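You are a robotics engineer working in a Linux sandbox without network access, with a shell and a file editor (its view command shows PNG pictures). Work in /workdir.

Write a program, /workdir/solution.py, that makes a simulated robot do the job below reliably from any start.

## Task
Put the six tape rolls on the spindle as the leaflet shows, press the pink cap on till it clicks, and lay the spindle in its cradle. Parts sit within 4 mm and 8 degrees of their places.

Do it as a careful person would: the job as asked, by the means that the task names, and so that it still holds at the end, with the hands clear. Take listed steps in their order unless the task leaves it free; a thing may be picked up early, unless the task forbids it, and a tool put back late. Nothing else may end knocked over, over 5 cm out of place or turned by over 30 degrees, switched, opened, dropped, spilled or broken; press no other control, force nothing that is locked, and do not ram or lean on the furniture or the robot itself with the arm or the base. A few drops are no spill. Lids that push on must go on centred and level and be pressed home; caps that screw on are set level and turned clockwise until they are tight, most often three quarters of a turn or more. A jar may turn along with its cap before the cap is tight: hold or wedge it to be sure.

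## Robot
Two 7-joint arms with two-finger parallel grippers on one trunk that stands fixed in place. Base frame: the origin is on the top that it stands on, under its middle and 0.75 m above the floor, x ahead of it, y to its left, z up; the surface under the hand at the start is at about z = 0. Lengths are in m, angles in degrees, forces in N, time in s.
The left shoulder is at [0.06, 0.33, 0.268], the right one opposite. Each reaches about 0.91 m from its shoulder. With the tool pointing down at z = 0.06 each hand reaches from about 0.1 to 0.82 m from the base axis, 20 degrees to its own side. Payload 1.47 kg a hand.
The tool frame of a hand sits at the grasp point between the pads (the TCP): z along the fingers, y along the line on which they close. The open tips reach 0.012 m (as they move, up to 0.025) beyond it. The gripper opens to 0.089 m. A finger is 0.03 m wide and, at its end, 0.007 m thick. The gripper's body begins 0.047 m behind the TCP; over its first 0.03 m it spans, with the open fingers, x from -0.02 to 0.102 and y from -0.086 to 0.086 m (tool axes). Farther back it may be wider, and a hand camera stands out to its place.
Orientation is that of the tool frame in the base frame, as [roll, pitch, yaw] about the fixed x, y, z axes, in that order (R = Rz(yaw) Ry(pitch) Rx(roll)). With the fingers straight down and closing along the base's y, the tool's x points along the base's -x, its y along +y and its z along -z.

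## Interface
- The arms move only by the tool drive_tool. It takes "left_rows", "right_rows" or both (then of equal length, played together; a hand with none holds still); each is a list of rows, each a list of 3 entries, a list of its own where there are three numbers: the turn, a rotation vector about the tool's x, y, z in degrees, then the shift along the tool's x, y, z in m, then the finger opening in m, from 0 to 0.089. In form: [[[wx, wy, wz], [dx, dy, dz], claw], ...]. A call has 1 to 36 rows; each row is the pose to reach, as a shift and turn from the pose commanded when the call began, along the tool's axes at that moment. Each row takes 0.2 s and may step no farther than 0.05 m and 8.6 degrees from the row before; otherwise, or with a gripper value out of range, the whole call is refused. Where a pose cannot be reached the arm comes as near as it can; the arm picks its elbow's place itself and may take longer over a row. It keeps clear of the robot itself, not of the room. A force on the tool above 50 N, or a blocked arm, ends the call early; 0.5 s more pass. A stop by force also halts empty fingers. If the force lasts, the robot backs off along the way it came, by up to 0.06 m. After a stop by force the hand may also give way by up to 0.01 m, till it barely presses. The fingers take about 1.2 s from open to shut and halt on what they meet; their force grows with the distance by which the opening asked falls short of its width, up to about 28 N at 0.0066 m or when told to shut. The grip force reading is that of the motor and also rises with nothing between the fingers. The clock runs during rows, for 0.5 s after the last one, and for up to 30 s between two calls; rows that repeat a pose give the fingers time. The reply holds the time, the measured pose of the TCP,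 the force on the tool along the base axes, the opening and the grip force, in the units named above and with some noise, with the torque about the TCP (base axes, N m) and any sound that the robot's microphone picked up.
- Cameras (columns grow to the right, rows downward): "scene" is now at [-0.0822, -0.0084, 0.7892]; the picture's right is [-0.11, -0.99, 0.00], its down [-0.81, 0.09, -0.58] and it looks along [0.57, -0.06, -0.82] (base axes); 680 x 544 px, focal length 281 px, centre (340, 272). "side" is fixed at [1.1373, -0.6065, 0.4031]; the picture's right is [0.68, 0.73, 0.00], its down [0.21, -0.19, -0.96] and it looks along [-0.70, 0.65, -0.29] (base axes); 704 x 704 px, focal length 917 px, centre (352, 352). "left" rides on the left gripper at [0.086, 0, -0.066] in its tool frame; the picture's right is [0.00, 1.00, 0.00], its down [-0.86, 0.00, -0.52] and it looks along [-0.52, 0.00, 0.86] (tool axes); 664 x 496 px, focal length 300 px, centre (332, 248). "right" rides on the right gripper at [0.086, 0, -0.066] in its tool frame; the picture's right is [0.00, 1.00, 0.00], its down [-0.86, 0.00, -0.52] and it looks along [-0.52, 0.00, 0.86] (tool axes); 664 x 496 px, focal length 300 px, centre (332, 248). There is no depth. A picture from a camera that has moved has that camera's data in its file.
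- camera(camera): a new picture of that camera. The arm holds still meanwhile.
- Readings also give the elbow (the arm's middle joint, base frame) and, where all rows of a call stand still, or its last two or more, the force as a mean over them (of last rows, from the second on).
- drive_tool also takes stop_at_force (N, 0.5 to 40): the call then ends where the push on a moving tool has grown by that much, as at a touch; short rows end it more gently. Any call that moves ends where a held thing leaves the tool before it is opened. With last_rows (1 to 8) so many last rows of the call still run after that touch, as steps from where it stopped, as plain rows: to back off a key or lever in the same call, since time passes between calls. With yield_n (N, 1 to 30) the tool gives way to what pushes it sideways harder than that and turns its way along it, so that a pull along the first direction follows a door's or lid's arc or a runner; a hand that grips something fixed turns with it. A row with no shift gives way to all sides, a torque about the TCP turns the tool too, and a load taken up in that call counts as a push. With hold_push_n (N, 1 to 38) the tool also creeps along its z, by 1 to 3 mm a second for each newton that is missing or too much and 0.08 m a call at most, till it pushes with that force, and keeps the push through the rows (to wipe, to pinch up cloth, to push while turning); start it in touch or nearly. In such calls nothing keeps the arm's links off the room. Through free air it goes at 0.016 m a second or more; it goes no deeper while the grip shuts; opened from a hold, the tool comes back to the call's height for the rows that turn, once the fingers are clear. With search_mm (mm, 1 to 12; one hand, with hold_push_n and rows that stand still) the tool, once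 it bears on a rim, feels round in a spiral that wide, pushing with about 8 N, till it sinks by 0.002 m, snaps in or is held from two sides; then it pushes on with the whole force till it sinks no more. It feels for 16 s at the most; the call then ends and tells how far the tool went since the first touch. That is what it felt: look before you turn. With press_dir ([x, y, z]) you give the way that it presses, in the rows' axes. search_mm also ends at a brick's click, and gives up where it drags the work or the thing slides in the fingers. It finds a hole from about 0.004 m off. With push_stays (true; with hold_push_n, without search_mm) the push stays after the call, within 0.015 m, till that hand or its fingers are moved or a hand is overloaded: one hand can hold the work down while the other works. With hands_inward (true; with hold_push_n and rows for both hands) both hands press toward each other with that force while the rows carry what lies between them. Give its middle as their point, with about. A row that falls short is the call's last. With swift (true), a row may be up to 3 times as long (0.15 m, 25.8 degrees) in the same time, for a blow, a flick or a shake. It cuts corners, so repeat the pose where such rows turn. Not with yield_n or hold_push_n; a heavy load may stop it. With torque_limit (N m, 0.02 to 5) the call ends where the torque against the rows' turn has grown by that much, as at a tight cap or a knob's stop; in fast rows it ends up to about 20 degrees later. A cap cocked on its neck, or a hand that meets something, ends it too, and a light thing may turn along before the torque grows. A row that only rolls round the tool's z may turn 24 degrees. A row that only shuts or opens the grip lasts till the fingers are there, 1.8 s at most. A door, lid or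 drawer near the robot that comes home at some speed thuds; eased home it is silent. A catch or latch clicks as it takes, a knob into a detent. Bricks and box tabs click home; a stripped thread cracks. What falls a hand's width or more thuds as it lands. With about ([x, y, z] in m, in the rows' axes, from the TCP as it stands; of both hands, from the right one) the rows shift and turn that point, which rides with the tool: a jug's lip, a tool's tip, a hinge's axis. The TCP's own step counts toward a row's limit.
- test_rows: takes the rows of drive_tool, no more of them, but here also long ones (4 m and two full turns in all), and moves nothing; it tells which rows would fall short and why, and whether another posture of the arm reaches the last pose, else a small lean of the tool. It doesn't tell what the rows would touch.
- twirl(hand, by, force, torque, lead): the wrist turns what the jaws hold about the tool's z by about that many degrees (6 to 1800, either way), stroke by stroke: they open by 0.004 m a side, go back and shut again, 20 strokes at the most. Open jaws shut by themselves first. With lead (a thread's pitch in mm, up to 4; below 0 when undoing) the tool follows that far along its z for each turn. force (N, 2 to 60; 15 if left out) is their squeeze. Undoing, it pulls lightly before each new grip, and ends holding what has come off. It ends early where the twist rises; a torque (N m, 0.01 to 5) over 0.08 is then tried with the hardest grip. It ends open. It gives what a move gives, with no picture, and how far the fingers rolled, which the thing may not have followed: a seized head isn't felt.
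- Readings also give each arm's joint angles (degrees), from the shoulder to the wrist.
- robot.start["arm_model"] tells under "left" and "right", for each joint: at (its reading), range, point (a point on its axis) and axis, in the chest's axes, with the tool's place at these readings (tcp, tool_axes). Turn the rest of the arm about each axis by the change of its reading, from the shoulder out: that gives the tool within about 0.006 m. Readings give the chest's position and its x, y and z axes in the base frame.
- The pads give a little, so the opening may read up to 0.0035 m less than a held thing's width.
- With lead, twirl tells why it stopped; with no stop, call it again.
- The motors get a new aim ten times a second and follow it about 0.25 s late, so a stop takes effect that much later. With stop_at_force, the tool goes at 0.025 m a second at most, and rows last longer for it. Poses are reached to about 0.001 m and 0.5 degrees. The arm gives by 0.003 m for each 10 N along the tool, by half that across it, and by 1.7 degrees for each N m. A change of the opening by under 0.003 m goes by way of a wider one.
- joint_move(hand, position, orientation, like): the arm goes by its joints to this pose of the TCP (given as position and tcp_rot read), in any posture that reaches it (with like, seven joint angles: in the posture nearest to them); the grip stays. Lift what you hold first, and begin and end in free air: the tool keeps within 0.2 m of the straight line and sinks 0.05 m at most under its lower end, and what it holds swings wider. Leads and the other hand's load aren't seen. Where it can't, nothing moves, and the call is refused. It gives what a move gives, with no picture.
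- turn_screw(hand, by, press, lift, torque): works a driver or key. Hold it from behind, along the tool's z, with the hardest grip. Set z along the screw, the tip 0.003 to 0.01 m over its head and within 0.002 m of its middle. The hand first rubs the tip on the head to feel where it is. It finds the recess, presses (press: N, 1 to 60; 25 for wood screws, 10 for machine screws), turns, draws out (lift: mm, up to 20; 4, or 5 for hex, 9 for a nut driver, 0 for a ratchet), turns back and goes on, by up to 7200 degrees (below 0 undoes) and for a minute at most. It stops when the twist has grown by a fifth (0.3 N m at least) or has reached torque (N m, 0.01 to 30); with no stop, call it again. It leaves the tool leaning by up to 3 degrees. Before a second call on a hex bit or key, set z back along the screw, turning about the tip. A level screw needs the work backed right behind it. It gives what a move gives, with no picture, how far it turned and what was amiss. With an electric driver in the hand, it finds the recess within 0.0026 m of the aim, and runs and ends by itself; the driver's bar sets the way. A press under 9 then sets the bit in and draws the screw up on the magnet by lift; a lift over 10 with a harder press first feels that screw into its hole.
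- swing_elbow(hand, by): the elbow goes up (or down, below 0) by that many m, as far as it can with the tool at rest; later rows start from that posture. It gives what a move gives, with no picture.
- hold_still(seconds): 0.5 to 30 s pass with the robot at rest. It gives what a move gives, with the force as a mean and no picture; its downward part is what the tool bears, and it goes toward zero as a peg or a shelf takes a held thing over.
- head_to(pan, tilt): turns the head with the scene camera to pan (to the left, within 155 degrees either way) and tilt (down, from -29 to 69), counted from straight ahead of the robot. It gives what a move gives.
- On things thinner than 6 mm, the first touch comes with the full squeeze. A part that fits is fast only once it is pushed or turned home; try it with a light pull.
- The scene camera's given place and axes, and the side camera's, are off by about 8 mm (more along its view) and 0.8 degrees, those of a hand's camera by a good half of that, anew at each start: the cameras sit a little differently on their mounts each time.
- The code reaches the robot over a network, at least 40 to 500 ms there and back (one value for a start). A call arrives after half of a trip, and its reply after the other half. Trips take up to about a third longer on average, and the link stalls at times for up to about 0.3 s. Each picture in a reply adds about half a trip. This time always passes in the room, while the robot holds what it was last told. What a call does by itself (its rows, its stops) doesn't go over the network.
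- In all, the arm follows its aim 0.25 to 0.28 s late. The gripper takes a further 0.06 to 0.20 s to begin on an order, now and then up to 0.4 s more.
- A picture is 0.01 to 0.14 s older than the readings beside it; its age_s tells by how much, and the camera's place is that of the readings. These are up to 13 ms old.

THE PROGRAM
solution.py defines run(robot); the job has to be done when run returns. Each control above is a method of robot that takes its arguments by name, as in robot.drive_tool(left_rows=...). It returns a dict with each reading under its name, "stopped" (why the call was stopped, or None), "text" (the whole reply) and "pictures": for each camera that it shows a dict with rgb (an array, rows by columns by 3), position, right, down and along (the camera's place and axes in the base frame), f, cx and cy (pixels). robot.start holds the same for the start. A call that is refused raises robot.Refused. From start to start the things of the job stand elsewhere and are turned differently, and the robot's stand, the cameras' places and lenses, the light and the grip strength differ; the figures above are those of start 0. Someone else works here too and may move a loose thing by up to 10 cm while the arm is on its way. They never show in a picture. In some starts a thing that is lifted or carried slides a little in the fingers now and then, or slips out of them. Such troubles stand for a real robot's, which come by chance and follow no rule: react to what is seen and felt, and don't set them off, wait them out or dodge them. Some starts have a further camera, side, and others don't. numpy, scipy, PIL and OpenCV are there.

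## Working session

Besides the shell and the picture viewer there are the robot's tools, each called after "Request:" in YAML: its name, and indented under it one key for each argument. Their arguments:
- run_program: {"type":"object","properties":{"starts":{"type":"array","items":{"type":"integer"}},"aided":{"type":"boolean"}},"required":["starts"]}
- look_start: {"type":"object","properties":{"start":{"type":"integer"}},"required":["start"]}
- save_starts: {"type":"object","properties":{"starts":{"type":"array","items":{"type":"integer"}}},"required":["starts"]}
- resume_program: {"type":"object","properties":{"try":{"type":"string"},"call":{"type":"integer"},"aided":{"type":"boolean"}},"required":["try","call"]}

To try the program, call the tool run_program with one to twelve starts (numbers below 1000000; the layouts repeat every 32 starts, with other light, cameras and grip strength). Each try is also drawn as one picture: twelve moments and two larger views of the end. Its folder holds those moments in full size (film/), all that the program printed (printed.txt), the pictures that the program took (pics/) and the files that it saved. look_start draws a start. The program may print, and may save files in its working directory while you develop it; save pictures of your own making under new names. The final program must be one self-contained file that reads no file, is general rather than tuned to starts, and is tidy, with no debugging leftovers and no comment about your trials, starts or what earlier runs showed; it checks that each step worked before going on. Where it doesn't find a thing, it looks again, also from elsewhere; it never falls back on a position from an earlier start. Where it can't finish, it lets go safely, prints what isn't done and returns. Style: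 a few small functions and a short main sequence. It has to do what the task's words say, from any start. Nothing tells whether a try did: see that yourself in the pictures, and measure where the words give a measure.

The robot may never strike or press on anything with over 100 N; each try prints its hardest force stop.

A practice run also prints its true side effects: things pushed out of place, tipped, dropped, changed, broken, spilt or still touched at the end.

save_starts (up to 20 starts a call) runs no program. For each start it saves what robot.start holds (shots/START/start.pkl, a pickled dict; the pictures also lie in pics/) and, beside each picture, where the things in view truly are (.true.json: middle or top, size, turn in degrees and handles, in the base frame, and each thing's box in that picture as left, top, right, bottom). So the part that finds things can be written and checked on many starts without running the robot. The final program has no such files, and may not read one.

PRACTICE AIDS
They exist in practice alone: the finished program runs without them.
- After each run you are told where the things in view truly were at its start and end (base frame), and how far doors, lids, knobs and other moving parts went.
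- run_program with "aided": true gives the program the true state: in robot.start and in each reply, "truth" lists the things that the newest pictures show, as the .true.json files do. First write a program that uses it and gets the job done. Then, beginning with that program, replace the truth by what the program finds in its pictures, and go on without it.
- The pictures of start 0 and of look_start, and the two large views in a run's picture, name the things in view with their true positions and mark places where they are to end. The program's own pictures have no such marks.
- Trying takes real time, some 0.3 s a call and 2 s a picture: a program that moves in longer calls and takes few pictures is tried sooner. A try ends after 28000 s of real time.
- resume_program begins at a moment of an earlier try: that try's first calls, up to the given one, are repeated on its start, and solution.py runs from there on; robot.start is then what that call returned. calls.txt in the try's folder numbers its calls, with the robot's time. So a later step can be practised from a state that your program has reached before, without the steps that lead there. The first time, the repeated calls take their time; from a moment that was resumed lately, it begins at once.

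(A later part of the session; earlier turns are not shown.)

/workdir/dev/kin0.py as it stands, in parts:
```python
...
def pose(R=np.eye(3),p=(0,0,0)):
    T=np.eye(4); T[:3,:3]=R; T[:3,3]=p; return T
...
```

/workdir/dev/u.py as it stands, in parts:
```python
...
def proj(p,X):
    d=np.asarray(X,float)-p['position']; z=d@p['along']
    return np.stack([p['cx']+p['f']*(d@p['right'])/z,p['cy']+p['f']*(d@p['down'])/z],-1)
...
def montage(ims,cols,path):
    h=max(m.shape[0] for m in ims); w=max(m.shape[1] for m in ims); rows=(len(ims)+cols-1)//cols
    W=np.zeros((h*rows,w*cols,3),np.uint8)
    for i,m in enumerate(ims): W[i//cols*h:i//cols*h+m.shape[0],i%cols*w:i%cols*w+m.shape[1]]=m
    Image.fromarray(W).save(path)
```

Request:
run_program:
  starts: [0,1,3,5,8,14]
  aided: true

```text
start 0: the program ran to its end; ended at 107 s after 76 calls; force stops 0; side effects: none; picture: runs/005_start0/film.png
truly, at the start (base frame, m): wooden cradle middle [0.54, -0.013, 0.036], turned 59.0 degrees; tape spindle middle [0.442, -0.145, 0.025], turned -159.0 degrees; red tape roll middle [0.356, 0.174, 0.016], turned -28.0 degrees; orange tape roll middle [0.333, -0.219, 0.016], turned 116.0 degrees; yellow tape roll middle [0.618, -0.139, 0.008], turned -96.0 degrees; green tape roll middle [0.495, -0.311, 0.013], turned -26.0 degrees; blue tape roll middle [0.435, 0.052, 0.016], turned -7.0 degrees; purple tape roll middle [0.549, 0.13, 0.016], turned -133.0 degrees; end cap middle [0.459, 0.229, 0.01], turned -120.0 degrees; rack leaflet middle [0.18, -0.045, 0.133], turned 92.0 degrees; tape board middle [0.45, -0.04, 0.012], turned 90.0 degrees
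truly, at the end (base frame, m): wooden cradle middle [0.54, -0.013, 0.036], turned 59.0 degrees; tape spindle middle [0.442, -0.145, 0.025], turned -159.0 degrees; red tape roll middle [0.356, 0.174, 0.016], turned -28.0 degrees; orange tape roll middle [0.333, -0.219, 0.016], turned 116.0 degrees; yellow tape roll middle [0.618, -0.139, 0.008], turned -96.0 degrees; green tape roll middle [0.495, -0.311, 0.013], turned -26.0 degrees; blue tape roll middle [0.435, 0.052, 0.016], turned -7.0 degrees; purple tape roll middle [0.549, 0.13, 0.016], turned -133.0 degrees; end cap middle [0.459, 0.229, 0.01], turned -120.0 degrees; tape board middle [0.45, -0.04, 0.012], turned 90.0 degrees; rack leaflet middle [0.18, -0.045, 0.133], turned 92.0 degrees
7] err mm [ 0.  -0.4 -0.3] fk err [-0.6 -0.4 -0.5] None
left t 52.1 plan [ 15.  -10.9  -7.5 116.7  -1.5  74.2 -81.9] got [ 14.6 -11.3  -7.2 117.1  -1.4  73.8 -82.3] err mm [-0.4  1.4  0.3] fk err [-0.1 -0.7 -0.4] None
right t 54.4 plan [  21.8  -19.8   -0.   121.7   -0.    78.1 -158.2] got [  23.9  -20.1   -1.7  122.    -0.7   77.9 -157.6] err mm [-0.2  0.1  0.1] fk err [-0.3 -0.1 -0.2] None
right t 59.8 plan [ 16.6   2.2  -0.  102.5  -0.   75.3  16.6] got [ 13.6   2.3   3.  102.4  -0.2  75.5  16.8] err mm [ 0.  -0.5  0.1] fk err [-0.  -0.1 -0.3] None
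right t 63.3 plan [ 26.   -7.9  -0.  120.3  -0.   67.6 -64. ] got [ 26.5  -7.9  -0.4 120.3  -0.3  67.6 -63.7] err mm [ 0.  -0.2  0. ] fk err [-0.   0.3 -0.1] None
right t 67.5 plan [ 41.3  -2.5  -0.  128.1  -0.   54.4  41.3] got [ 28.9  -2.4  12.4 127.8   0.6  54.7  41.1] err mm [-0.3  0.6  0.4] fk err [-0.   0.3  0. ] None
right t 71.5 plan [ 34.4  -8.    2.3 137.   18.1  43.4 -65.6] got [ 32.   -8.1   4.8 137.1  18.4  43.2 -65.6] err mm [ 0.2 -0.2 -0.3] fk err [-0.2  0.3  0.2] None
right t 74.9 plan [  41.3   -2.5   -0.   128.1   -0.    54.4 -138.7] got [  36.1   -2.4    5.2  128.     0.2   54.4 -139. ] err mm [ 0.4  0.2 -0.4] fk err [-0.3  0.3  0.2] None
right t 81.5 plan [ 41.3  -2.5  -0.  128.1  -0.   54.4 101.3] got [ 28.9  -2.4  12.3 127.9   0.6  54.6 100.7] err mm [ 0.2 -0.2 -0.3] fk err [-0.2  0.4  0.2] None
right t 85.0 plan [ 25.8  -5.2  -0.  131.1  -0.   54.2  25.8] got [ 23.   -5.2   2.6 131.    0.4  54.4  25.1] err mm [ 0.4 -1.1  0.3] fk err [-0.5 -0.  -0.3] None
right t 88.8 plan [ 25.8  -5.2  -0.  131.1  -0.   54.1 -74.2] got [ 26.5  -5.2  -0.6 131.1  -0.3  54.1 -74. ] err mm [ 0.3  0.  -0.1] fk err [-0.2 -0.1 -0.1] None
right t 92.9 plan [33.4 22.5 -0.  95.5  0.  62.1 33.4] got [34.9 22.6 -1.8 95.2  0.9 62.4 32.7] err mm [0.1 0.2 0.3] fk err [-0.  -0.2 -0. ] None
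right t 96.8 plan [ 33.4  22.4  -0.   95.5   0.   62.1 -66.6] got [ 31.1  22.4   2.8  95.6  -1.4  62.  -65.9] err mm [ 0.1 -0.3  0.3] fk err [-0.2  0.1 -0.3] None
right t 100.4 plan [18.9 25.3 -0.  91.2  0.  63.5 18.9] got [20.  25.4 -1.4 91.   0.9 63.7 18.2] err mm [-0.1 -0.2 -0.1] fk err [-0.   0.7  0.6] None
right t 104.3 plan [ 18.9  25.3  -0.   91.2   0.   63.5 -81.1] got [ 16.5  25.4   3.   91.2  -1.6  63.4 -79.9] err mm [-0.1  0.3 -0.2] fk err [ 0.3 -0.  -0.1] None
right t 107.0 plan [ 15.  -10.9  -7.5 116.7  -1.5  74.2 -82. ] got [ 15.  -11.3  -7.5 117.2  -1.4  73.6 -81.8] err mm [ 0.   0.2 -0.6] fk err [-0.2  0.1  0.1] None

start 1: the program ran to its end; ended at 124 s after 76 calls; force stops 0; side effects: none; picture: runs/005_start1/film.png
truly, at the start (base frame, m): wooden cradle middle [0.556, -0.018, 0.036], turned -142.0 degrees; tape spindle middle [0.27, -0.174, 0.054], turned -65.0 degrees; red tape roll middle [0.415, 0.283, 0.013], turned -146.0 degrees; orange tape roll middle [0.369, -0.07, 0.016], turned 100.0 degrees; yellow tape roll middle [0.403, 0.115, 0.016], turned 151.0 degrees; green tape roll middle [0.524, -0.236, 0.016], turned 15.0 degrees; blue tape roll middle [0.492, -0.168, 0.016], turned -14.0 degrees; purple tape roll middle [0.492, 0.24, 0.016], turned -40.0 degrees; end cap middle [0.587, 0.138, 0.01], turned 179.0 degrees; tape board middle [0.45, 0.01, 0.012], turned 90.0 degrees; rack leaflet middle [0.173, 0.031, 0.133], turned 91.0 degrees
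truly, at the end (base frame, m): wooden cradle middle [0.556, -0.018, 0.036], turned -142.0 degrees; tape spindle middle [0.27, -0.174, 0.054], turned -65.0 degrees; red tape roll middle [0.415, 0.283, 0.013], turned -146.0 degrees; orange tape roll middle [0.369, -0.07, 0.016], turned 100.0 degrees; yellow tape roll middle [0.403, 0.115, 0.016], turned 151.0 degrees; green tape roll middle [0.524, -0.236, 0.016], turned 15.0 degrees; blue tape roll middle [0.492, -0.168, 0.016], turned -14.0 degrees; purple tape roll middle [0.492, 0.24, 0.016], turned -40.0 degrees; end cap middle [0.587, 0.138, 0.01], turned 179.0 degrees; tape board middle [0.45, 0.01, 0.012], turned 90.0 degrees; rack leaflet middle [0.173, 0.031, 0.133], turned 91.0 degrees
9 -67.3] err mm [ 0.3 -0.2  0.3] fk err [-0.6 -0.3  0.1] None
left t 60.2 plan [ 15.  -10.9  -7.5 116.7  -1.5  74.2 -82. ] got [ 14.9 -11.2  -7.4 116.9  -1.5  74.  -81.9] err mm [-0.3  0.4  0.2] fk err [-0.2 -0.1  0.4] None
right t 62.5 plan [  28.5  -15.7    0.   118.1   -0.    77.6 -151.5] got [  31.5  -15.9   -2.6  118.3   -0.7   77.3 -151. ] err mm [ 0.2  0.4 -0.2] fk err [-0.  -0.2  0.1] None
right t 68.6 plan [22.   5.4  0.  98.6  0.  75.9 22. ] got [20.4  5.4  1.8 98.6 -0.2 76.1 22.1] err mm [-0.3  0.2 -0.2] fk err [-0.5  0.2  0.5] None
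right t 72.8 plan [ 31.6  -3.3   0.  115.4   0.   67.9 -58.4] got [ 23.7  -3.5   7.7 115.5   0.5  67.8 -58.9] err mm [ 0.2 -0.1  0.4] fk err [-0.2 -0.1  0.1] None
right t 77.5 plan [ 45.9   3.8  -0.  120.7   0.   55.5  45.8] got [ 45.4   3.8   0.5 120.7   0.   55.5  45.9] err mm [0.1 0.2 0.2] fk err [-0.4  0.1 -0.1] None
right t 82.3 plan [ 39.9  -2.2   2.1 131.1  16.8  42.2 -59.5] got [ 41.   -2.1   1.  130.9  16.8  42.5 -59.6] err mm [0.1 0.1 0. ] fk err [-0.3 -0.2 -0.2] None
right t 86.5 plan [  45.9    3.8   -0.   120.7    0.    55.5 -134.2] got [  41.4    3.5    4.6  121.1   -0.4   55.1 -133.8] err mm [-0.6  0.  -0.1] fk err [-0.   0.   0.5] None
right t 93.9 plan [ 45.9   3.8  -0.  120.7   0.   55.5 105.8] got [ 44.8   3.7   1.1 120.7  -0.2  55.5 105.8] err mm [ 0.1 -0.2  0.2] fk err [0.1 0.3 0.7] None
right t 98.1 plan [ 30.  -28.2   0.  151.7  -0.   56.5  30. ] got [ 30.1 -28.3   0.  151.8  -0.3  56.4  30.1] err mm [ 0.1 -0.2 -0.2] fk err [ 0.2 -0.1  0.1] None
right t 102.7 plan [ 30.  -28.2  -0.  151.7  -0.   56.5 -70. ] got [ 31.  -28.4  -0.9 151.9  -0.6  56.4 -69.3] err mm [-0.4  0.3 -0.6] fk err [ 0.1 -0.5  0.3] None
right t 107.3 plan [32.2 24.6  0.  92.3  0.  63.1 32.2] got [32.3 24.6 -0.1 92.3 -0.2 63.  32.1] err mm [ 0.5  0.4 -0.3] fk err [ 0.2 -0.4  0.4] None
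right t 112.0 plan [ 32.2  24.6   0.   92.3   0.   63.1 -67.8] got [ 30.1  24.4   2.5  92.6  -1.1  62.8 -67.3] err mm [0.5 0.1 0.3] fk err [-0.5 -0.   0.2] None
right t 116.3 plan [ 20.6   1.6   0.  123.4   0.   55.   20.6] got [ 24.6   1.4  -4.1 123.6   0.2  54.9  20.5] err mm [ 0.1 -0.3  0.1] fk err [-0.5  0.   0. ] None
right t 120.9 plan [ 20.6   1.6   0.  123.4   0.   55.  -79.4] got [ 22.3   1.5  -1.8 123.6   0.2  54.9 -79.8] err mm [-0.1 -0.1 -0.4] fk err [-0.5 -0.1 -0.3] None
right t 124.0 plan [ 15.  -10.9  -7.5 116.7  -1.5  74.2 -81.9] got [ 15.5 -11.2  -8.  116.8  -1.6  74.1 -82.1] err mm [-0.3 -0.8  0.3] fk err [-0.   0.1  0.7] None

start 3: the program ran to its end; ended at 111 s after 76 calls; force stops 0; side effects: none; picture: runs/005_start3/film.png
truly, at the start (base frame, m): wooden cradle middle [0.397, 0.331, 0.033], turned 114.0 degrees; tape spindle middle [0.537, 0.051, 0.075], turned -177.0 degrees; red tape roll middle [0.616, 0.007, 0.008], turned 164.0 degrees; orange tape roll middle [0.349, -0.141, 0.016], turned 151.0 degrees; yellow tape roll middle [0.358, 0.158, 0.016], turned -128.0 degrees; green tape roll middle [0.59, -0.12, 0.013], turned 19.0 degrees; blue tape roll middle [0.569, 0.173, 0.016], turned 47.0 degrees; purple tape roll middle [0.579, 0.31, 0.014], turned -164.0 degrees; end cap middle [0.367, -0.063, 0.012], turned -105.0 degrees; tape board middle [0.45, 0.06, 0.012], turned 90.0 degrees; rack leaflet middle [0.196, -0.065, 0.133], turned 92.0 degrees
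truly, at the end (base frame, m): wooden cradle middle [0.397, 0.331, 0.033], turned 114.0 degrees; tape spindle middle [0.537, 0.051, 0.075], turned -177.0 degrees; red tape roll middle [0.616, 0.007, 0.008], turned 164.0 degrees; orange tape roll middle [0.349, -0.141, 0.016], turned 151.0 degrees; yellow tape roll middle [0.358, 0.158, 0.016], turned -128.0 degrees; green tape roll middle [0.59, -0.12, 0.013], turned 19.0 degrees; blue tape roll middle [0.569, 0.173, 0.016], turned 47.0 degrees; purple tape roll middle [0.579, 0.31, 0.014], turned -164.0 degrees; end cap middle [0.367, -0.063, 0.012], turned -105.0 degrees; tape board middle [0.45, 0.06, 0.012], turned 90.0 degrees; rack leaflet middle [0.196, -0.065, 0.133], turned 92.0 degrees
r mm [-0.1  0.1  0.4] fk err [ 0.  -0.2 -0.3] None
left t 56.1 plan [ 17.1  14.4  -0.  107.    0.   58.7  17.1] got [ 18.6  14.5  -1.6 107.    0.3  58.4  16.9] err mm [ 0.4 -0.1 -0.8] fk err [ 0.4  0.4 -0.1] None
left t 60.1 plan [ 17.1  14.4  -0.  107.    0.   58.7 -82.9] got [ 17.   14.3   0.  107.1   0.2  58.4 -83.2] err mm [ 0.3  0.2 -0.3] fk err [0.2 0.3 0.4] None
left t 64.4 plan [ 30.  -21.2  -0.  146.3   0.   54.9  30. ] got [ 29.5 -21.2   0.5 146.4   0.2  54.6  29.9] err mm [ 0.  -0.4 -0.7] fk err [0.4 0.  0.2] None
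left t 68.3 plan [ 30.  -21.2  -0.  146.3   0.   54.9 -70. ] got [ 30.9 -21.2  -0.9 146.2  -0.3  54.9 -69.7] err mm [-0.3 -0.2  0.2] fk err [ 0.7 -0.2  0.3] None
left t 71.0 plan [ 15.  -11.   -7.5 116.7  -1.5  74.2 -81.9] got [ 15.5 -10.8  -8.  116.5  -1.4  74.5 -82. ] err mm [-0.1  0.2  0.2] fk err [-0.1 -0.4 -0.5] None
right t 73.1 plan [  34.4  -10.7    0.   113.3    0.    77.4 -145.5] got [  32.4  -10.5    2.   113.     0.2   77.8 -145.8] err mm [-0.6  0.4 -0.5] fk err [ 0.2 -0.3  0.4] None
right t 78.4 plan [27.1  9.6  0.  93.4  0.  77.  27.1] got [26.2  9.7  0.9 93.2 -0.3 77.2 27.1] err mm [ 0.2 -0.2 -0.3] fk err [ 0.5 -0.8  0.3] None
right t 82.0 plan [ 36.6   2.    0.  109.3   0.   68.7 -53.3] got [ 27.1   2.1   9.8 109.2  -0.6  68.8 -53.1] err mm [ 0.   0.2 -0.4] fk err [ 0.1 -0.3  0.3] None
right t 86.0 plan [ 49.8  10.5   0.  112.2  -0.   57.3  49.8] got [ 45.7  10.6   4.4 112.1  -1.1  57.4  50.6] err mm [ 0.   0.8 -0.3] fk err [ 0.1 -0.5  0.1] None
right t 90.0 plan [ 44.7   3.9   1.9 124.1  15.2  42.  -53.9] got [ 41.4   4.    5.1 124.   15.1  42.1 -54. ] err mm [0.  0.4 0.1] fk err [ 0.4 -0.8 -0.1] None
right t 93.5 plan [  49.8   10.4    0.   112.2   -0.    57.3 -130.2] got [  44.6   10.5    5.3  112.4   -1.    57.2 -129.8] err mm [-0.3 -0.5 -0.8] fk err [ 0.9 -0.7 -0.3] None
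right t 100.2 plan [ 49.8  10.5   0.  112.2  -0.   57.3 109.8] got [ 53.3  10.5  -3.7 112.3   0.7  57.1 109.1] err mm [ 0.2  0.6 -0.1] fk err [ 0.2 -0.4 -0.3] None
right t 103.5 plan [ 41.   -8.6   0.  134.6   0.   54.   41. ] got [ 40.4  -8.6   0.5 134.7   0.2  53.8  41. ] err mm [-0.3  0.  -0.6] fk err [ 0.8 -0.5  0.3] None
right t 107.5 plan [ 41.   -8.6   0.  134.6   0.   54.  -59. ] got [ 45.9  -8.5  -4.7 134.5  -0.8  54.  -58.3] err mm [-0.1  0.4  0.2] fk err [ 0.1  0.  -0.3] None
right t 110.7 plan [ 15.  -11.   -7.5 116.7  -1.5  74.2 -81.9] got [ 15.4 -10.9  -7.8 116.6  -1.4  74.3 -82. ] err mm [-0.3  1.   0. ] fk err [ 0.3 -0.4 -0.1] None

start 5: the program ran to its end; ended at 123 s after 76 calls; force stops 0; side effects: none; picture: runs/005_start5/film.png
truly, at the start (base frame, m): wooden cradle middle [0.588, 0.042, 0.034], turned 108.0 degrees; tape spindle middle [0.34, 0.025, 0.075], turned -115.0 degrees; red tape roll middle [0.57, 0.2, 0.016], turned 127.0 degrees; orange tape roll middle [0.438, -0.007, 0.016], turned 17.0 degrees; yellow tape roll middle [0.458, 0.302, 0.016], turned 143.0 degrees; green tape roll middle [0.536, -0.195, 0.016], turned 158.0 degrees; blue tape roll middle [0.366, -0.172, 0.016], turned 147.0 degrees; purple tape roll middle [0.591, 0.298, 0.013], turned 101.0 degrees; end cap middle [0.356, 0.122, 0.012], turned 27.0 degrees; tape board middle [0.45, 0.06, 0.012], turned 90.0 degrees; rack leaflet middle [0.182, 0.037, 0.133], turned 94.0 degrees
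truly, at the end (base frame, m): wooden cradle middle [0.588, 0.042, 0.034], turned 108.0 degrees; tape spindle middle [0.34, 0.025, 0.075], turned -115.0 degrees; red tape roll middle [0.57, 0.2, 0.016], turned 127.0 degrees; orange tape roll middle [0.438, -0.007, 0.016], turned 17.0 degrees; yellow tape roll middle [0.458, 0.302, 0.016], turned 143.0 degrees; green tape roll middle [0.536, -0.195, 0.016], turned 158.0 degrees; blue tape roll middle [0.366, -0.172, 0.016], turned 147.0 degrees; purple tape roll middle [0.591, 0.298, 0.013], turned 101.0 degrees; end cap middle [0.356, 0.122, 0.012], turned 27.0 degrees; tape board middle [0.45, 0.06, 0.012], turned 90.0 degrees; rack leaflet middle [0.182, 0.037, 0.133], turned 94.0 degrees
 [ 0.  -0.5  0.2] fk err [ 0.2 -0.1  0.1] None
left t 61.0 plan [ 35.1 -17.4  -0.  143.1  -0.   54.4  35.1] got [ 32.5 -17.7   2.5 143.4   0.9  54.   34.3] err mm [ 0.   0.2 -0.4] fk err [-0.2 -0.2  0.2] None
left t 65.6 plan [ 35.1 -17.4  -0.  143.1  -0.   54.4 -64.9] got [ 35.6 -17.5  -0.6 143.1   0.   54.3 -64.8] err mm [ 0.2 -0.1 -0.2] fk err [-0.1 -0.1  0.5] None
left t 69.6 plan [ 15.  -10.2 -10.7 136.1  -2.3  54.    5.9] got [ 11.1 -10.1  -6.9 136.1  -1.6  54.    5.5] err mm [ 0.1  0.9 -0.2] fk err [-0.3 -0.6  0.1] None
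left t 74.2 plan [ 15.  -10.2 -10.7 136.1  -2.3  54.  -94.1] got [ 19.  -10.5 -14.4 136.3  -3.4  53.9 -93.3] err mm [ 0.  -0.2  0.2] fk err [-0.8 -0.4 -0.7] None
left t 77.1 plan [ 15.  -10.9  -7.5 116.7  -1.5  74.2 -82. ] got [ 19.2 -11.3 -11.3 117.   -2.3  73.9 -81.4] err mm [ 0.1  0.1 -0.4] fk err [-0.4 -0.2  0. ] None
right t 79.3 plan [  34.4  -10.7    0.   113.2    0.    77.4 -145.6] got [  33.2  -10.5    1.1  113.1    0.2   77.7 -145.8] err mm [ 0.   0.5 -0.5] fk err [-0.2 -1.  -0. ] None
right t 85.3 plan [27.1  9.6  0.  93.4  0.  77.  27.1] got [26.9  9.6  0.2 93.4 -0.1 77.2 27.2] err mm [-0.2 -0.1 -0.3] fk err [-0.6 -0.4 -0.1] None
right t 89.5 plan [ 36.6   2.    0.  109.3   0.   68.7 -53.4] got [ 27.8   2.1   9.1 109.2  -0.6  68.8 -53.1] err mm [ 0.1  0.  -0.2] fk err [-0.2 -0.   0.3] None
right t 94.2 plan [ 49.8  10.5   0.  112.2   0.   57.3  49.8] got [ 45.9  10.6   4.2 112.   -1.   57.6  50.4] err mm [0.1 0.1 0.2] fk err [-0.6  0.3  0.2] None
right t 98.9 plan [ 44.7   4.    1.9 124.   15.2  42.  -53.9] got [ 42.8   3.9   3.8 124.3  15.1  41.7 -54.1] err mm [ 0.1 -0.1 -0.1] fk err [-0.5 -0.2 -0.5] None
right t 103.1 plan [  49.8   10.5    0.   112.2    0.    57.3 -130.2] got [  45.9   10.6    3.9  112.1   -0.6   57.5 -129.9] err mm [ 0.4 -0.1  0.2] fk err [ 0.2 -0.7 -0.4] None
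right t 110.5 plan [ 49.8  10.5   0.  112.2   0.   57.3 109.8] got [ 50.   10.5  -0.3 112.3   0.2  57.2 109.9] err mm [-0.3  0.4 -0.3] fk err [ 0.3 -0.5 -0.3] None
right t 114.7 plan [ 27.3 -21.    0.  146.2   0.   54.9  27.3] got [ 27.1 -21.3   0.1 146.4   0.2  54.7  27.2] err mm [-0.4 -0.1 -0.1] fk err [ 0.2 -0.3  0.2] None
right t 119.2 plan [ 27.3 -21.    0.  146.2   0.   54.9 -72.7] got [ 27.6 -21.   -0.4 146.1   0.   54.9 -72.9] err mm [0.  0.3 0. ] fk err [ 0.4 -0.5  0.1] None
right t 123.1 plan [ 15.  -10.9  -7.5 116.7  -1.5  74.2 -81.9] got [ 18.9 -11.  -11.  116.6  -2.2  74.4 -81.3] err mm [-0.2  0.2  0.2] fk err [-0.3 -0.2 -0.4] None

start 8: the program ran to its end; ended at 112 s after 76 calls; force stops 0; side effects: none; picture: runs/005_start8/film.png
truly, at the start (base frame, m): wooden cradle middle [0.548, 0.122, 0.036], turned -82.0 degrees; tape spindle middle [0.562, 0.329, 0.067], turned -108.0 degrees; red tape roll middle [0.447, 0.325, 0.014], turned -100.0 degrees; orange tape roll middle [0.397, -0.168, 0.016], turned -136.0 degrees; yellow tape roll middle [0.431, 0.054, 0.016], turned 148.0 degrees; green tape roll middle [0.601, -0.244, 0.008], turned -145.0 degrees; blue tape roll middle [0.558, -0.074, 0.016], turned 159.0 degrees; purple tape roll middle [0.424, 0.163, 0.016], turned -97.0 degrees; end cap middle [0.581, -0.003, 0.012], turned -94.0 degrees; tape board middle [0.45, 0.06, 0.012], turned 90.0 degrees; rack leaflet middle [0.176, -0.019, 0.133], turned 92.0 degrees
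truly, at the end (base frame, m): wooden cradle middle [0.548, 0.122, 0.036], turned -82.0 degrees; tape spindle middle [0.562, 0.329, 0.067], turned -108.0 degrees; red tape roll middle [0.447, 0.325, 0.014], turned -100.0 degrees; orange tape roll middle [0.397, -0.168, 0.016], turned -136.0 degrees; yellow tape roll middle [0.431, 0.054, 0.016], turned 148.0 degrees; green tape roll middle [0.601, -0.244, 0.008], turned -145.0 degrees; blue tape roll middle [0.558, -0.074, 0.016], turned 159.0 degrees; purple tape roll middle [0.424, 0.163, 0.016], turned -97.0 degrees; end cap middle [0.581, -0.003, 0.012], turned -94.0 degrees; tape board middle [0.45, 0.06, 0.012], turned 90.0 degrees
  -0.7  58.2 -76.4] err mm [ 0.   0.5 -0.1] fk err [0.4 0.2 0.1] None
left t 56.4 plan [ 36.6   1.7   0.  123.2  -0.   55.1  36.7] got [ 33.4   1.6   3.4 123.4  -0.3  54.9  36.8] err mm [-0.6  0.  -0.7] fk err [-0.1 -0.2  0.6] None
left t 60.4 plan [ 36.6   1.7   0.  123.2  -0.   55.1 -63.3] got [ 30.9   1.5   5.8 123.5  -0.1  54.8 -63.4] err mm [-0.3  0.3  0. ] fk err [-0.3 -0.3  0.1] None
left t 63.0 plan [ 15.  -11.   -7.5 116.7  -1.5  74.2 -81.9] got [ 16.2 -11.3  -8.8 117.   -1.4  73.8 -82.3] err mm [-0.1  0.6  0. ] fk err [ 0.2 -0.1  0.4] None
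right t 65.1 plan [  34.4  -10.7   -0.   113.3   -0.    77.4 -145.6] got [  32.1  -10.5    2.2  112.9    0.4   77.8 -145.8] err mm [-0.5  0.4  0.1] fk err [0.1 0.3 0.6] None
right t 70.6 plan [27.1  9.6 -0.  93.4 -0.  77.  27. ] got [26.1  9.4  1.2 93.6 -0.4 76.9 27.3] err mm [-0.4  0.3 -0.2] fk err [-0.4  0.   0.5] None
right t 74.5 plan [ 36.6   2.   -0.  109.3  -0.   68.7 -53.4] got [ 27.1   1.9   9.9 109.6  -0.6  68.5 -52.8] err mm [-0.8  0.3 -0.7] fk err [-0.5  0.2 -0.2] None
right t 78.6 plan [ 49.8  10.5  -0.  112.2  -0.   57.3  49.7] got [ 45.1  10.5   4.9 112.2  -1.1  57.4  50.5] err mm [ 0.2 -0.3 -0.1] fk err [-0.1 -0.   0.2] None
right t 82.8 plan [ 44.7   3.9   1.9 124.1  15.2  42.  -54. ] got [ 39.4   3.9   7.2 124.1  14.8  42.1 -53.3] err mm [-0.3 -0.3  0.3] fk err [-0.5  0.1 -0.1] None
right t 86.3 plan [  49.8   10.4   -0.   112.3   -0.    57.3 -130.3] got [  44.8   10.6    5.2  112.    -1.    57.6 -129.8] err mm [0.  0.  0.4] fk err [ 0.   0.1 -0. ] None
right t 93.1 plan [ 49.8  10.5  -0.  112.2  -0.   57.3 109.7] got [ 53.7  10.5  -4.2 112.2   1.1  57.2 108.9] err mm [ 0.4 -0.1 -0.5] fk err [-0.3  0.9  0.8] None
right t 96.8 plan [32.1 30.6 -0.  83.1  0.  66.3 32.1] got [31.9 30.6  0.2 83.2  0.1 66.2 31.8] err mm [ 0.4 -0.4 -0.1] fk err [-0.7  0.5 -0.6] None
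right t 100.8 plan [ 32.1  30.6  -0.   83.1   0.   66.3 -67.9] got [ 30.1  30.7   2.5  83.   -1.3  66.3 -67.2] err mm [ 0.3 -0.3 -0.4] fk err [ 0.5 -0.2  0.2] None
right t 104.8 plan [27.2 19.5 -0.  99.8  0.  60.7 27.2] got [ 27.5  19.4  -0.3 100.    0.1  60.4  27.1] err mm [-0.2  0.3 -0.2] fk err [ 0.1  0.1 -0. ] None
right t 108.9 plan [ 27.2  19.5  -0.   99.8   0.   60.7 -72.8] got [ 27.7  19.5  -0.7  99.7   0.4  60.7 -73.2] err mm [0.6 0.1 0.4] fk err [ 0.1 -0.4  0.2] None
right t 111.6 plan [ 15.  -11.   -7.5 116.7  -1.5  74.2 -82. ] got [ 16.5 -11.1  -9.  116.7  -1.5  74.1 -82.2] err mm [-0.1 -0.2  0.7] fk err [ 0.3  0.2 -0. ] None

start 14: the program ran to its end; ended at 112 s after 76 calls; force stops 0; side effects: none; picture: runs/005_start14/film.png
truly, at the start (base frame, m): wooden cradle middle [0.486, -0.131, 0.036], turned -86.0 degrees; tape spindle middle [0.556, -0.376, 0.067], turned -154.0 degrees; red tape roll middle [0.627, 0.066, 0.008], turned -66.0 degrees; orange tape roll middle [0.464, 0.0, 0.016], turned 121.0 degrees; yellow tape roll middle [0.593, -0.162, 0.013], turned 145.0 degrees; green tape roll middle [0.397, -0.243, 0.016], turned 88.0 degrees; blue tape roll middle [0.48, -0.415, 0.008], turned -4.0 degrees; purple tape roll middle [0.611, -0.017, 0.008], turned -163.0 degrees; end cap middle [0.37, -0.319, 0.012], turned 21.0 degrees; tape board middle [0.45, -0.09, 0.012], turned 90.0 degrees; rack leaflet middle [0.179, -0.009, 0.133], turned 88.0 degrees
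truly, at the end (base frame, m): wooden cradle middle [0.486, -0.131, 0.036], turned -86.0 degrees; tape spindle middle [0.556, -0.376, 0.067], turned -154.0 degrees; red tape roll middle [0.627, 0.066, 0.008], turned -66.0 degrees; orange tape roll middle [0.464, 0.0, 0.016], turned 121.0 degrees; yellow tape roll middle [0.593, -0.162, 0.013], turned 145.0 degrees; green tape roll middle [0.397, -0.243, 0.016], turned 88.0 degrees; blue tape roll middle [0.48, -0.415, 0.008], turned -4.0 degrees; purple tape roll middle [0.611, -0.017, 0.008], turned -163.0 degrees; end cap middle [0.37, -0.319, 0.012], turned 21.0 degrees; tape board middle [0.45, -0.09, 0.012], turned 90.0 degrees
r [-0.1  0.   0.1] None
right t 55.0 plan [ 36.   -8.3  -0.  134.3  -0.   54.   36. ] got [ 32.8  -8.2   3.2 134.2   0.4  54.2  35.6] err mm [-0.1 -0.2 -0.4] fk err [-0.   0.   0.3] None
right t 59.1 plan [ 28.1 -13.2   2.5 141.8  19.1  45.3 -72.2] got [ 30.  -13.3   0.6 141.9  18.8  45.1 -72.1] err mm [ 0.1  0.2 -0.1] fk err [-0.1 -0.   0.3] None
right t 62.5 plan [  36.    -8.3   -0.   134.3   -0.    54.  -144. ] got [  37.    -8.4   -1.1  134.3    0.2   54.  -144.1] err mm [0.1 0.4 0.5] fk err [ 0.1 -0.3  0.4] None
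right t 69.1 plan [ 36.   -8.3   0.  134.3   0.   54.   96. ] got [ 30.1  -8.5   5.7 134.6   1.1  53.7  94.9] err mm [-0.1 -0.4 -0.4] fk err [ 0.1 -0.1  0.1] None
right t 73.1 plan [ 15.    8.7 -21.2 115.2   3.8  56.7  -8. ] got [ 14.6   8.6 -20.9 115.4   3.9  56.5  -8.1] err mm [ 0.4 -0.4  0.4] fk err [-0.7 -0.1 -0.4] None
right t 77.0 plan [  15.     8.8  -21.2  115.2    3.8   56.7 -108. ] got [  12.1    8.6  -18.3  115.2    3.5   56.7 -107.8] err mm [ 0.  -0.2  0. ] fk err [-0.1 -0.1  0. ] None
right t 81.6 plan [ 25.    3.1   0.  121.5  -0.   55.4  25.1] got [ 33.    3.2  -8.1 121.4   0.7  55.4  24.6] err mm [-0.1  0.4 -0.3] fk err [ 0.4 -0.   0.8] None
right t 85.5 plan [ 25.    3.1   0.  121.5  -0.   55.4 -75. ] got [ 28.9   3.2  -3.8 121.5   0.1  55.4 -75. ] err mm [ 0.   0.5 -0.7] fk err [-0.4 -0.1  0.3] None
right t 89.0 plan [ 15.  -29.3 -12.4 151.9  -7.2  57.    8.1] got [ 15.6 -29.6 -12.9 152.   -7.6  57.1   8.5] err mm [-0.7 -0.2  0. ] fk err [0.3 0.2 0.6] None
right t 93.0 plan [ 15.  -29.3 -12.4 151.9  -7.2  57.  -91.9] got [ 15.8 -29.4 -13.1 151.9  -7.6  57.  -91.4] err mm [ 0.1  0.1 -0.2] fk err [0.2 0.1 0.4] None
right t 96.5 plan [ 15.   -5.  -26.  130.3  -2.7  54.2  -9.3] got [ 11.6  -4.7 -22.7 130.1  -2.1  54.4  -9.9] err mm [ 0.5 -0.2  0.2] fk err [-0.3  0.2 -0.3] None
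right t 100.5 plan [  15.    -5.   -26.   130.3   -2.7   54.2 -109.3] got [  14.8   -5.   -25.7  130.2   -2.7   54.4 -109.4] err mm [-0.2  0.5 -0.4] fk err [0.1 0.  0.9] None
right t 105.0 plan [ 17.5  19.3   0.  100.   -0.   60.6  17.5] got [ 18.7  19.4  -1.4 100.    0.5  60.7  17.1] err mm [0.  0.2 0.1] fk err [ 0.  -0.5 -0.6] None
right t 108.8 plan [ 17.5  19.3   0.  100.   -0.   60.6 -82.5] got [ 15.7  19.2   2.1 100.3  -0.8  60.4 -81.9] err mm [-0.2  0.2  0. ] fk err [-0.2  0.1 -0.2] None
right t 111.5 plan [ 15.  -10.9  -7.5 116.7  -1.5  74.2 -81.9] got [ 14.9 -11.1  -7.3 116.9  -1.6  74.1 -82.1] err mm [-0.4 -0.3  0.1] fk err [-0.4  0.3 -0.4] None
```

```bash
cd /workdir/dev; python3 -c "
from u import *
log,tr=pickle.load(open('/workdir/runs/005_start1/log.pkl','rb'))
print([(i,l[0],l[1]) for i,l in enumerate(log)])
montage([cv2.resize(l[2]['rgb'],(498,372),interpolation=cv2.INTER_AREA) for l in [log[i] for i in (0,1,2,3,4,5,6,7,11,12,13,14,18,19,20,21)]],4,'/workdir/pics/m.png')
"
```

```text
[(0, 'left', 'wide'), (1, 'left', 'wide'), (2, 'left', 'wide'), (3, 'left', 'socket'), (4, 'left', 'socket'), (5, 'left', 'socket'), (6, 'left', 'socket'), (7, 'left', 'end cap'), (8, 'left', 'end cap'), (9, 'left', 'yellow tape roll'), (10, 'left', 'yellow tape roll'), (11, 'right', 'wide'), (12, 'right', 'wide'), (13, 'right', 'wide'), (14, 'right', 'socket'), (15, 'right', 'socket'), (16, 'right', 'socket'), (17, 'right', 'socket'), (18, 'right', 'tape spindle'), (19, 'right', 'tape spindle'), (20, 'right', 'wooden cradle'), (21, 'right', 'wooden cradle'), (22, 'right', 'blue tape roll'), (23, 'right', 'blue tape roll')]
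```

View /workdir/pics/m.png

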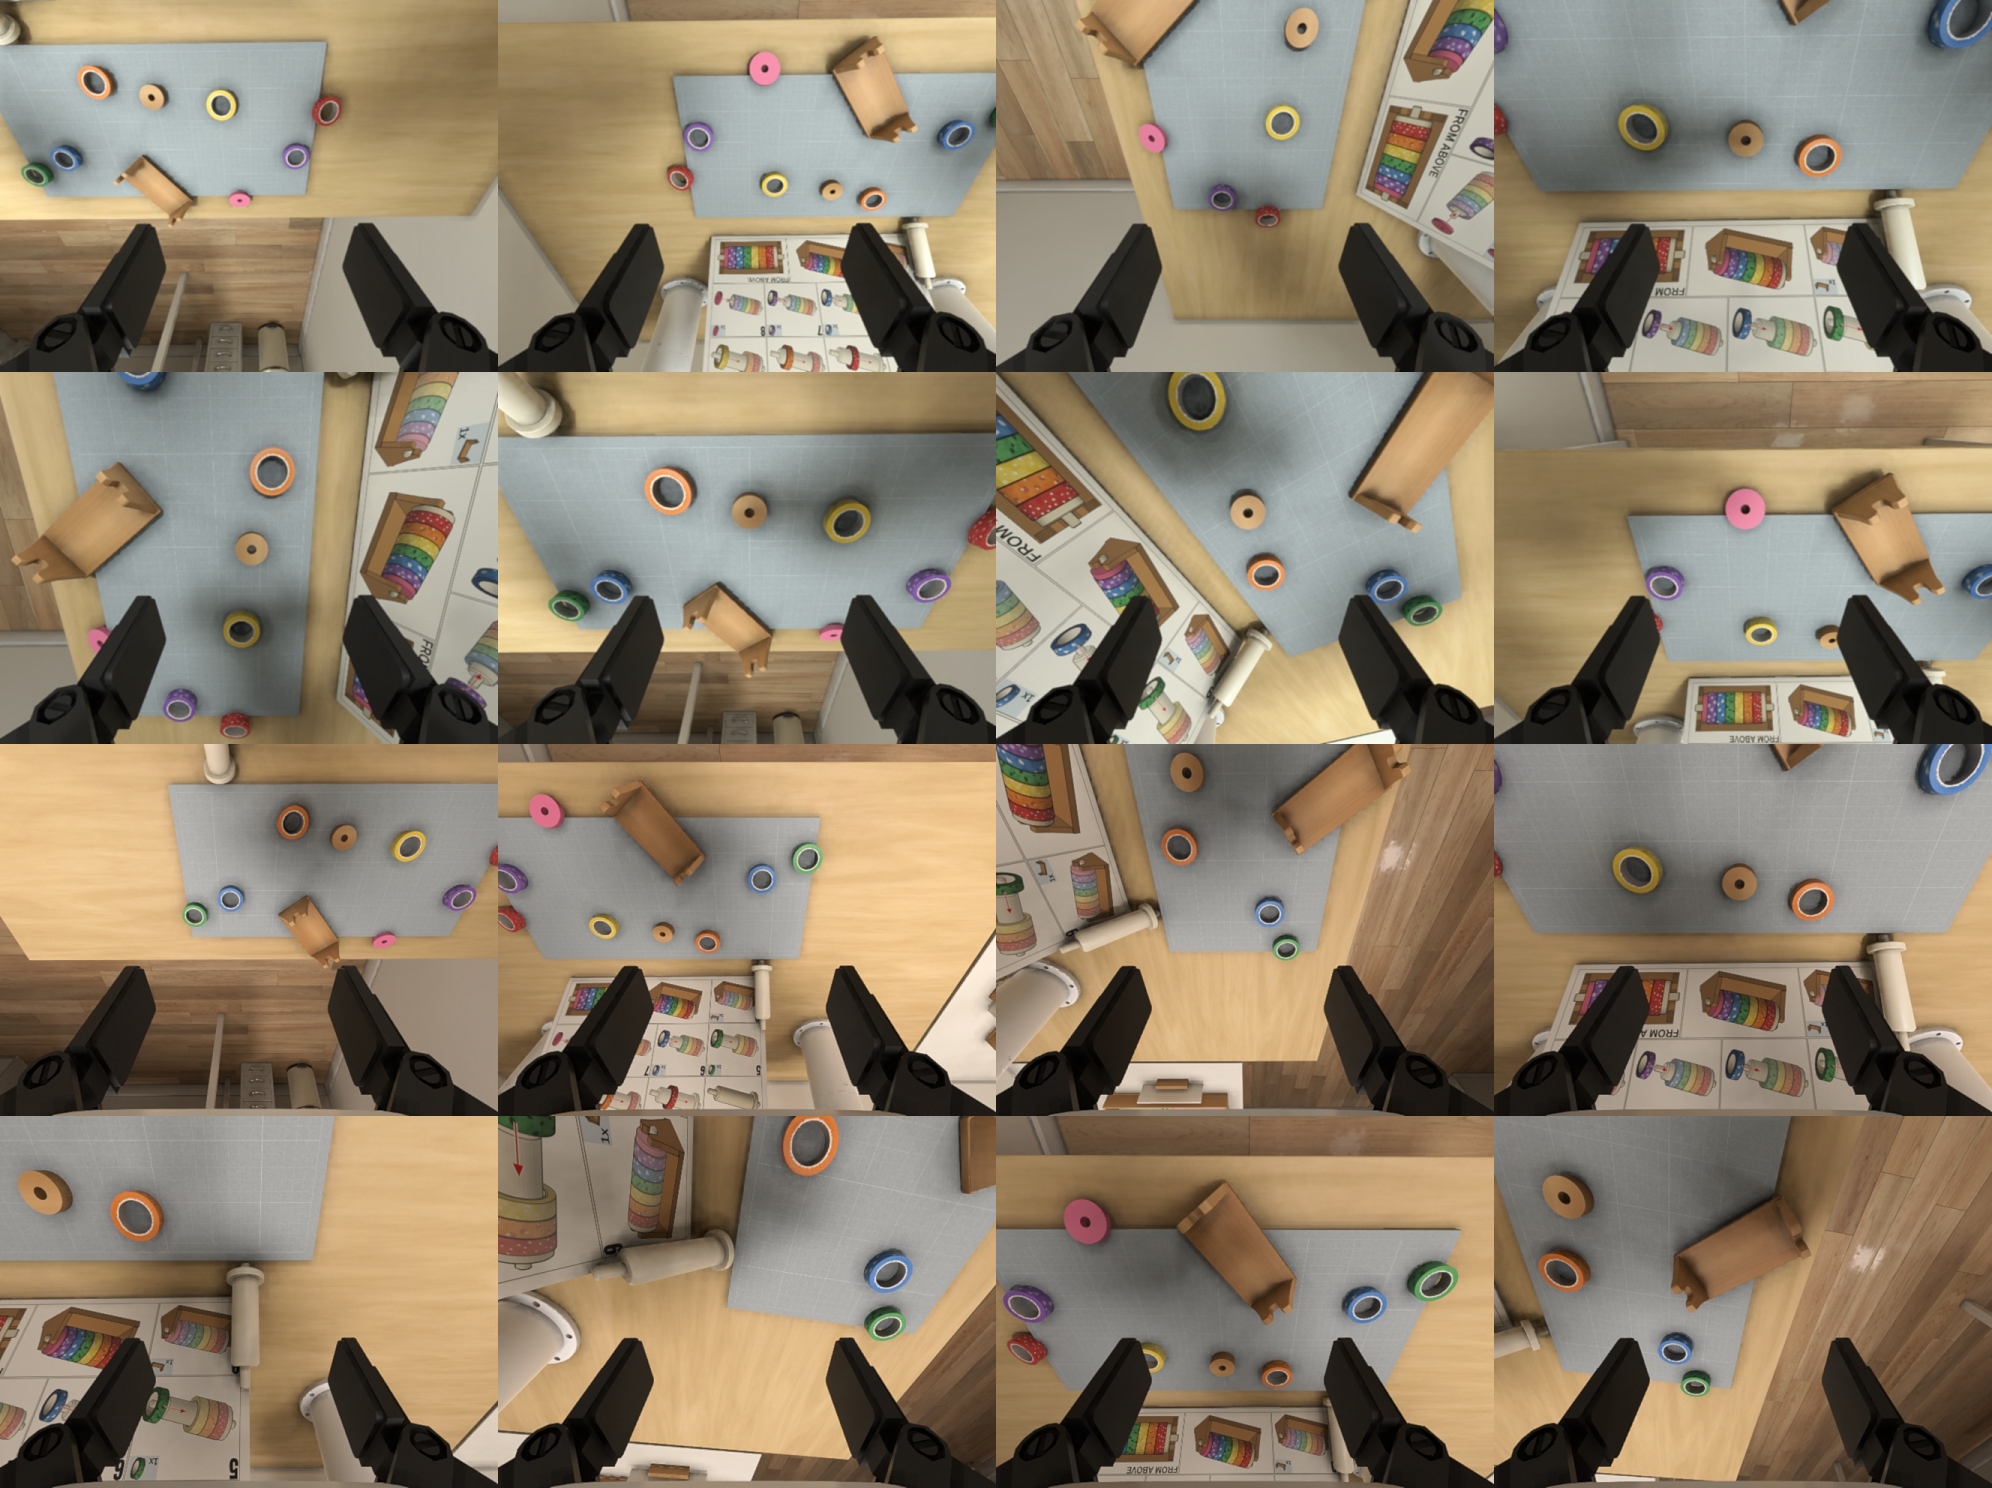

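```bash
cd /workdir/dev; cat > ba.py <<'E'
from u import *; from kin0 import pose,spin
from scipy.optimize import least_squares
from scipy.ndimage import map_coordinates
np.set_printoptions(suppress=True,linewidth=200,precision=2)
def twist(x): return pose(Rot.from_rotvec(x[3:6]).as_matrix(),x[:3])
def ap(T,P): return P@T[:3,:3].T+T[:3,3]
def campose(p): return pose(Rot.from_matrix(np.array([p['right'],p['down'],p['along']]).T).as_matrix(),p['position'])
def pr(C,p,P,df=0,k=0):
    d=(P-C[:3,3])@C[:3,:3]; xy=d[:,:2]/d[:,2:]; xy=xy*(1+k*(xy**2).sum(1,keepdims=True))
    return xy*(p['f']+df)+[p['cx'],p['cy']]
def prep(p):
    g=cv2.GaussianBlur(p['rgb'].astype(np.float32),(0,0),0.7); p['img']=g
    p['dark']=cv2.dilate((g.max(2)<45).astype(np.uint8)*(np.arange(g.shape[0])[:,None]>290).astype(np.uint8),np.ones((13,13),np.uint8))
def edges(p,uv,n,R,chroma=False):
    s=np.arange(-R-1,R+1.01,0.5); t=np.stack([-n[:,1],n[:,0]],1); prof=0
    for o in(-1,0,1):
        q=(uv[:,None]+s[None,:,None]*n[:,None]+o*t[:,None]).astype(np.float32)
        prof=prof+cv2.remap(p['img'],q[...,0],q[...,1],cv2.INTER_CUBIC,borderMode=cv2.BORDER_REPLICATE)/3
    g=np.linalg.norm(prof[:,2:]-prof[:,:-2],axis=2); s=s[1:-1]
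    w=g*np.exp(-0.5*(s/(0.8*R))**2); pk=(g[:,1:-1]>=g[:,2:])&(g[:,1:-1]>=g[:,:-2])
    i=(w[:,1:-1]*pk).argmax(1)+1; j=np.arange(len(uv)); a,b,c=g[j,i-1],g[j,i],g[j,i+1]
    off=s[i]+0.25*(a-c)/np.minimum(a-2*b+c,-1e-6)*pk[j,i-1]
    H,W=p['dark'].shape; ok=(uv[:,0]>4)&(uv[:,0]<W-5)&(uv[:,1]>4)&(uv[:,1]<H-5)
    ok[ok]&=p['dark'][uv[ok,1].astype(int),uv[ok,0].astype(int)]==0
    return off,np.clip(b/15,0,1)*ok*pk[j,i-1]
def circ(r,z,n=48,c=(0,0)):
    a=np.arange(n)*2*np.pi/n; return np.stack([c[0]+r*np.cos(a),c[1]+r*np.sin(a),z+0*a],1)
def board_pts(d,eye):
    # d: sx,sy,rs,rh,hs,hx,hy,hm
    sx,sy,rs,rh,hs,hx,hy,hm=d; out=[]
    out+= [circ(rs,hs,48,(sx,sy)),circ(rh,hs,24,(sx,sy))]
    for ax,sg in[(0,1),(0,-1),(1,1),(1,-1)]:
        P=np.zeros((40,3)); P[:,ax]=sg*(hx,hy)[ax]; P[:,1-ax]=np.linspace(-.95,.95,40)*(hx,hy)[1-ax]; P[:,2]=hm; out.append(P)
    return np.vstack(out),np.vstack([np.gradient(o,axis=0) for o in out])
def calib(run,free=(),show=False):
    log,tr=pickle.load(open(f'/workdir/runs/{run}/log.pkl','rb')); th={t['name']:t for t in tr}
    V=[(h,p,campose(p)) for h,tag,p,T in log]
    for h,p,C in V: prep(p)
    x=np.r_[np.zeros(16),th['tape board']['centre'][:2],0,0,0,0,-0.06,0,.018,.005,.023,.13,.26,.008]
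    def model(x,h,p,C):
        m=x[:8] if h=='left' else x[8:16]; C=C@twist(m); P,t=board_pts(x[22:],None); B=twist(x[16:22]); P=ap(B,P); t=t@B[:3,:3].T
        uv=pr(C,p,P,m[6],m[7]); t=pr(C,p,P+t*0.01,m[6],m[7])-uv; t/=np.linalg.norm(t,axis=1)[:,None]
        return uv,np.stack([-t[:,1],t[:,0]],1),((P-C[:3,3])@C[:3,2]>0.03)
    idx=[0,1,2,3,4,5,8,9,10,11,12,13,16,17,21,22,23]
    for it,R in enumerate([16,12,8,5,3,2,2,2]):
        if it==5: idx+=list(free)
        tg=[]
        for h,p,C in V:
            uv,n,ok=model(x,h,p,C); uv=np.clip(uv,-50,1000); off,w=edges(p,uv,n,R); tg.append((uv+off[:,None]*n,n,w*ok))
        def res(y):
            z=x.copy(); z[idx]=y
            return np.concatenate([((model(z,*v)[0]-t)*n).sum(1)[w>0]*w[w>0] for v,(t,n,w) in zip(V,tg)])
        r=least_squares(res,x[idx],loss='cauchy',f_scale=R/5,x_scale='jac',max_nfev=6); x[idx]=r.x
    e=res(r.x)
    print(run,'mad px',np.median(abs(e)).round(3))
    for m in(x[:8],x[8:16]): print('  mount mm',m[:3]*1e3,'deg',np.degrees(m[3:6]),'df',m[6].round(2),'k',m[7].round(4))
    print('  board',x[16:19]*1e3,np.degrees(x[19:22]),'dims',x[22:]*1e3)
    return x,log,th
if __name__=='__main__':
    for s in(0,1,5): 
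        calib(f'005_start{s}',(24,25,27,28,29)); calib(f'005_start{s}',(6,7,14,15,18,24,25,27,28,29))
E
time python3 ba.py
```

```text
005_start0 mad px 0.158
  mount mm [-0.43 -3.66 -2.43] deg [-0.35 -0.07  0.19] df 0.0 k 0.0
  mount mm [-0.89 -0.79  4.07] deg [ 0.1  -0.08 -0.02] df 0.0 k 0.0
  board [450.79 -39.72   0.  ] [0.   0.   0.06] dims [-60.09   0.22  17.94   5.21  23.   129.62 259.61   7.66]
005_start0 mad px 0.158
  mount mm [-0.42 -4.03 -1.91] deg [-0.34 -0.07  0.2 ] df 0.11 k 0.0003
  mount mm [-0.88 -1.14  4.5 ] deg [ 0.11 -0.08 -0.02] df 0.03 k 0.0011
  board [450.78 -39.73  -0.8 ] [0.   0.   0.05] dims [-60.11   0.23  17.95   5.21  23.   129.64 259.62   7.64]
005_start1 mad px 0.147
  mount mm [-1.66  5.6   2.87] deg [-0.02 -0.23  0.27] df 0.0 k 0.0
  mount mm [4.54 4.32 1.05] deg [-0.52 -0.13  0.11] df 0.0 k 0.0
  board [449.83   9.93   0.  ] [0.   0.   0.01] dims [-60.11  -0.07  17.99   5.06  23.   129.69 259.71   7.81]
005_start1 mad px 0.143
  mount mm [-1.65  5.44  3.63] deg [-0.01 -0.23  0.27] df -0.54 k 0.0005
  mount mm [4.54 4.12 1.21] deg [-0.52 -0.13  0.11] df 0.15 k 0.0002
  board [449.83   9.93  -0.4 ] [0.   0.   0.01] dims [-60.11  -0.06  17.99   5.06  23.   129.7  259.73   7.8 ]
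005_start5 mad px 0.148
  mount mm [-3.    1.89  6.47] deg [-0.04 -0.4   0.12] df 0.0 k 0.0
  mount mm [-2.09 -0.9   3.82] deg [-0.13 -0.65  0.07] df 0.0 k 0.0
  board [449.92  60.88   0.  ] [0.   0.   0.01] dims [-60.08   0.06  17.99   5.1   23.   129.56 259.56   7.81]
005_start5 mad px 0.149
  mount mm [-3.    1.95  6.07] deg [-0.04 -0.4   0.12] df 0.31 k 0.0007
  mount mm [-2.14 -0.86  3.05] deg [-0.13 -0.64  0.07] df 0.67 k 0.0006
  board [449.92  60.88   0.04] [0.   0.   0.01] dims [-60.07   0.06  17.99   5.1   23.   129.58 259.56   7.74]
real	1m13.251s
user	1m31.327s
sys	0m0.994s
```

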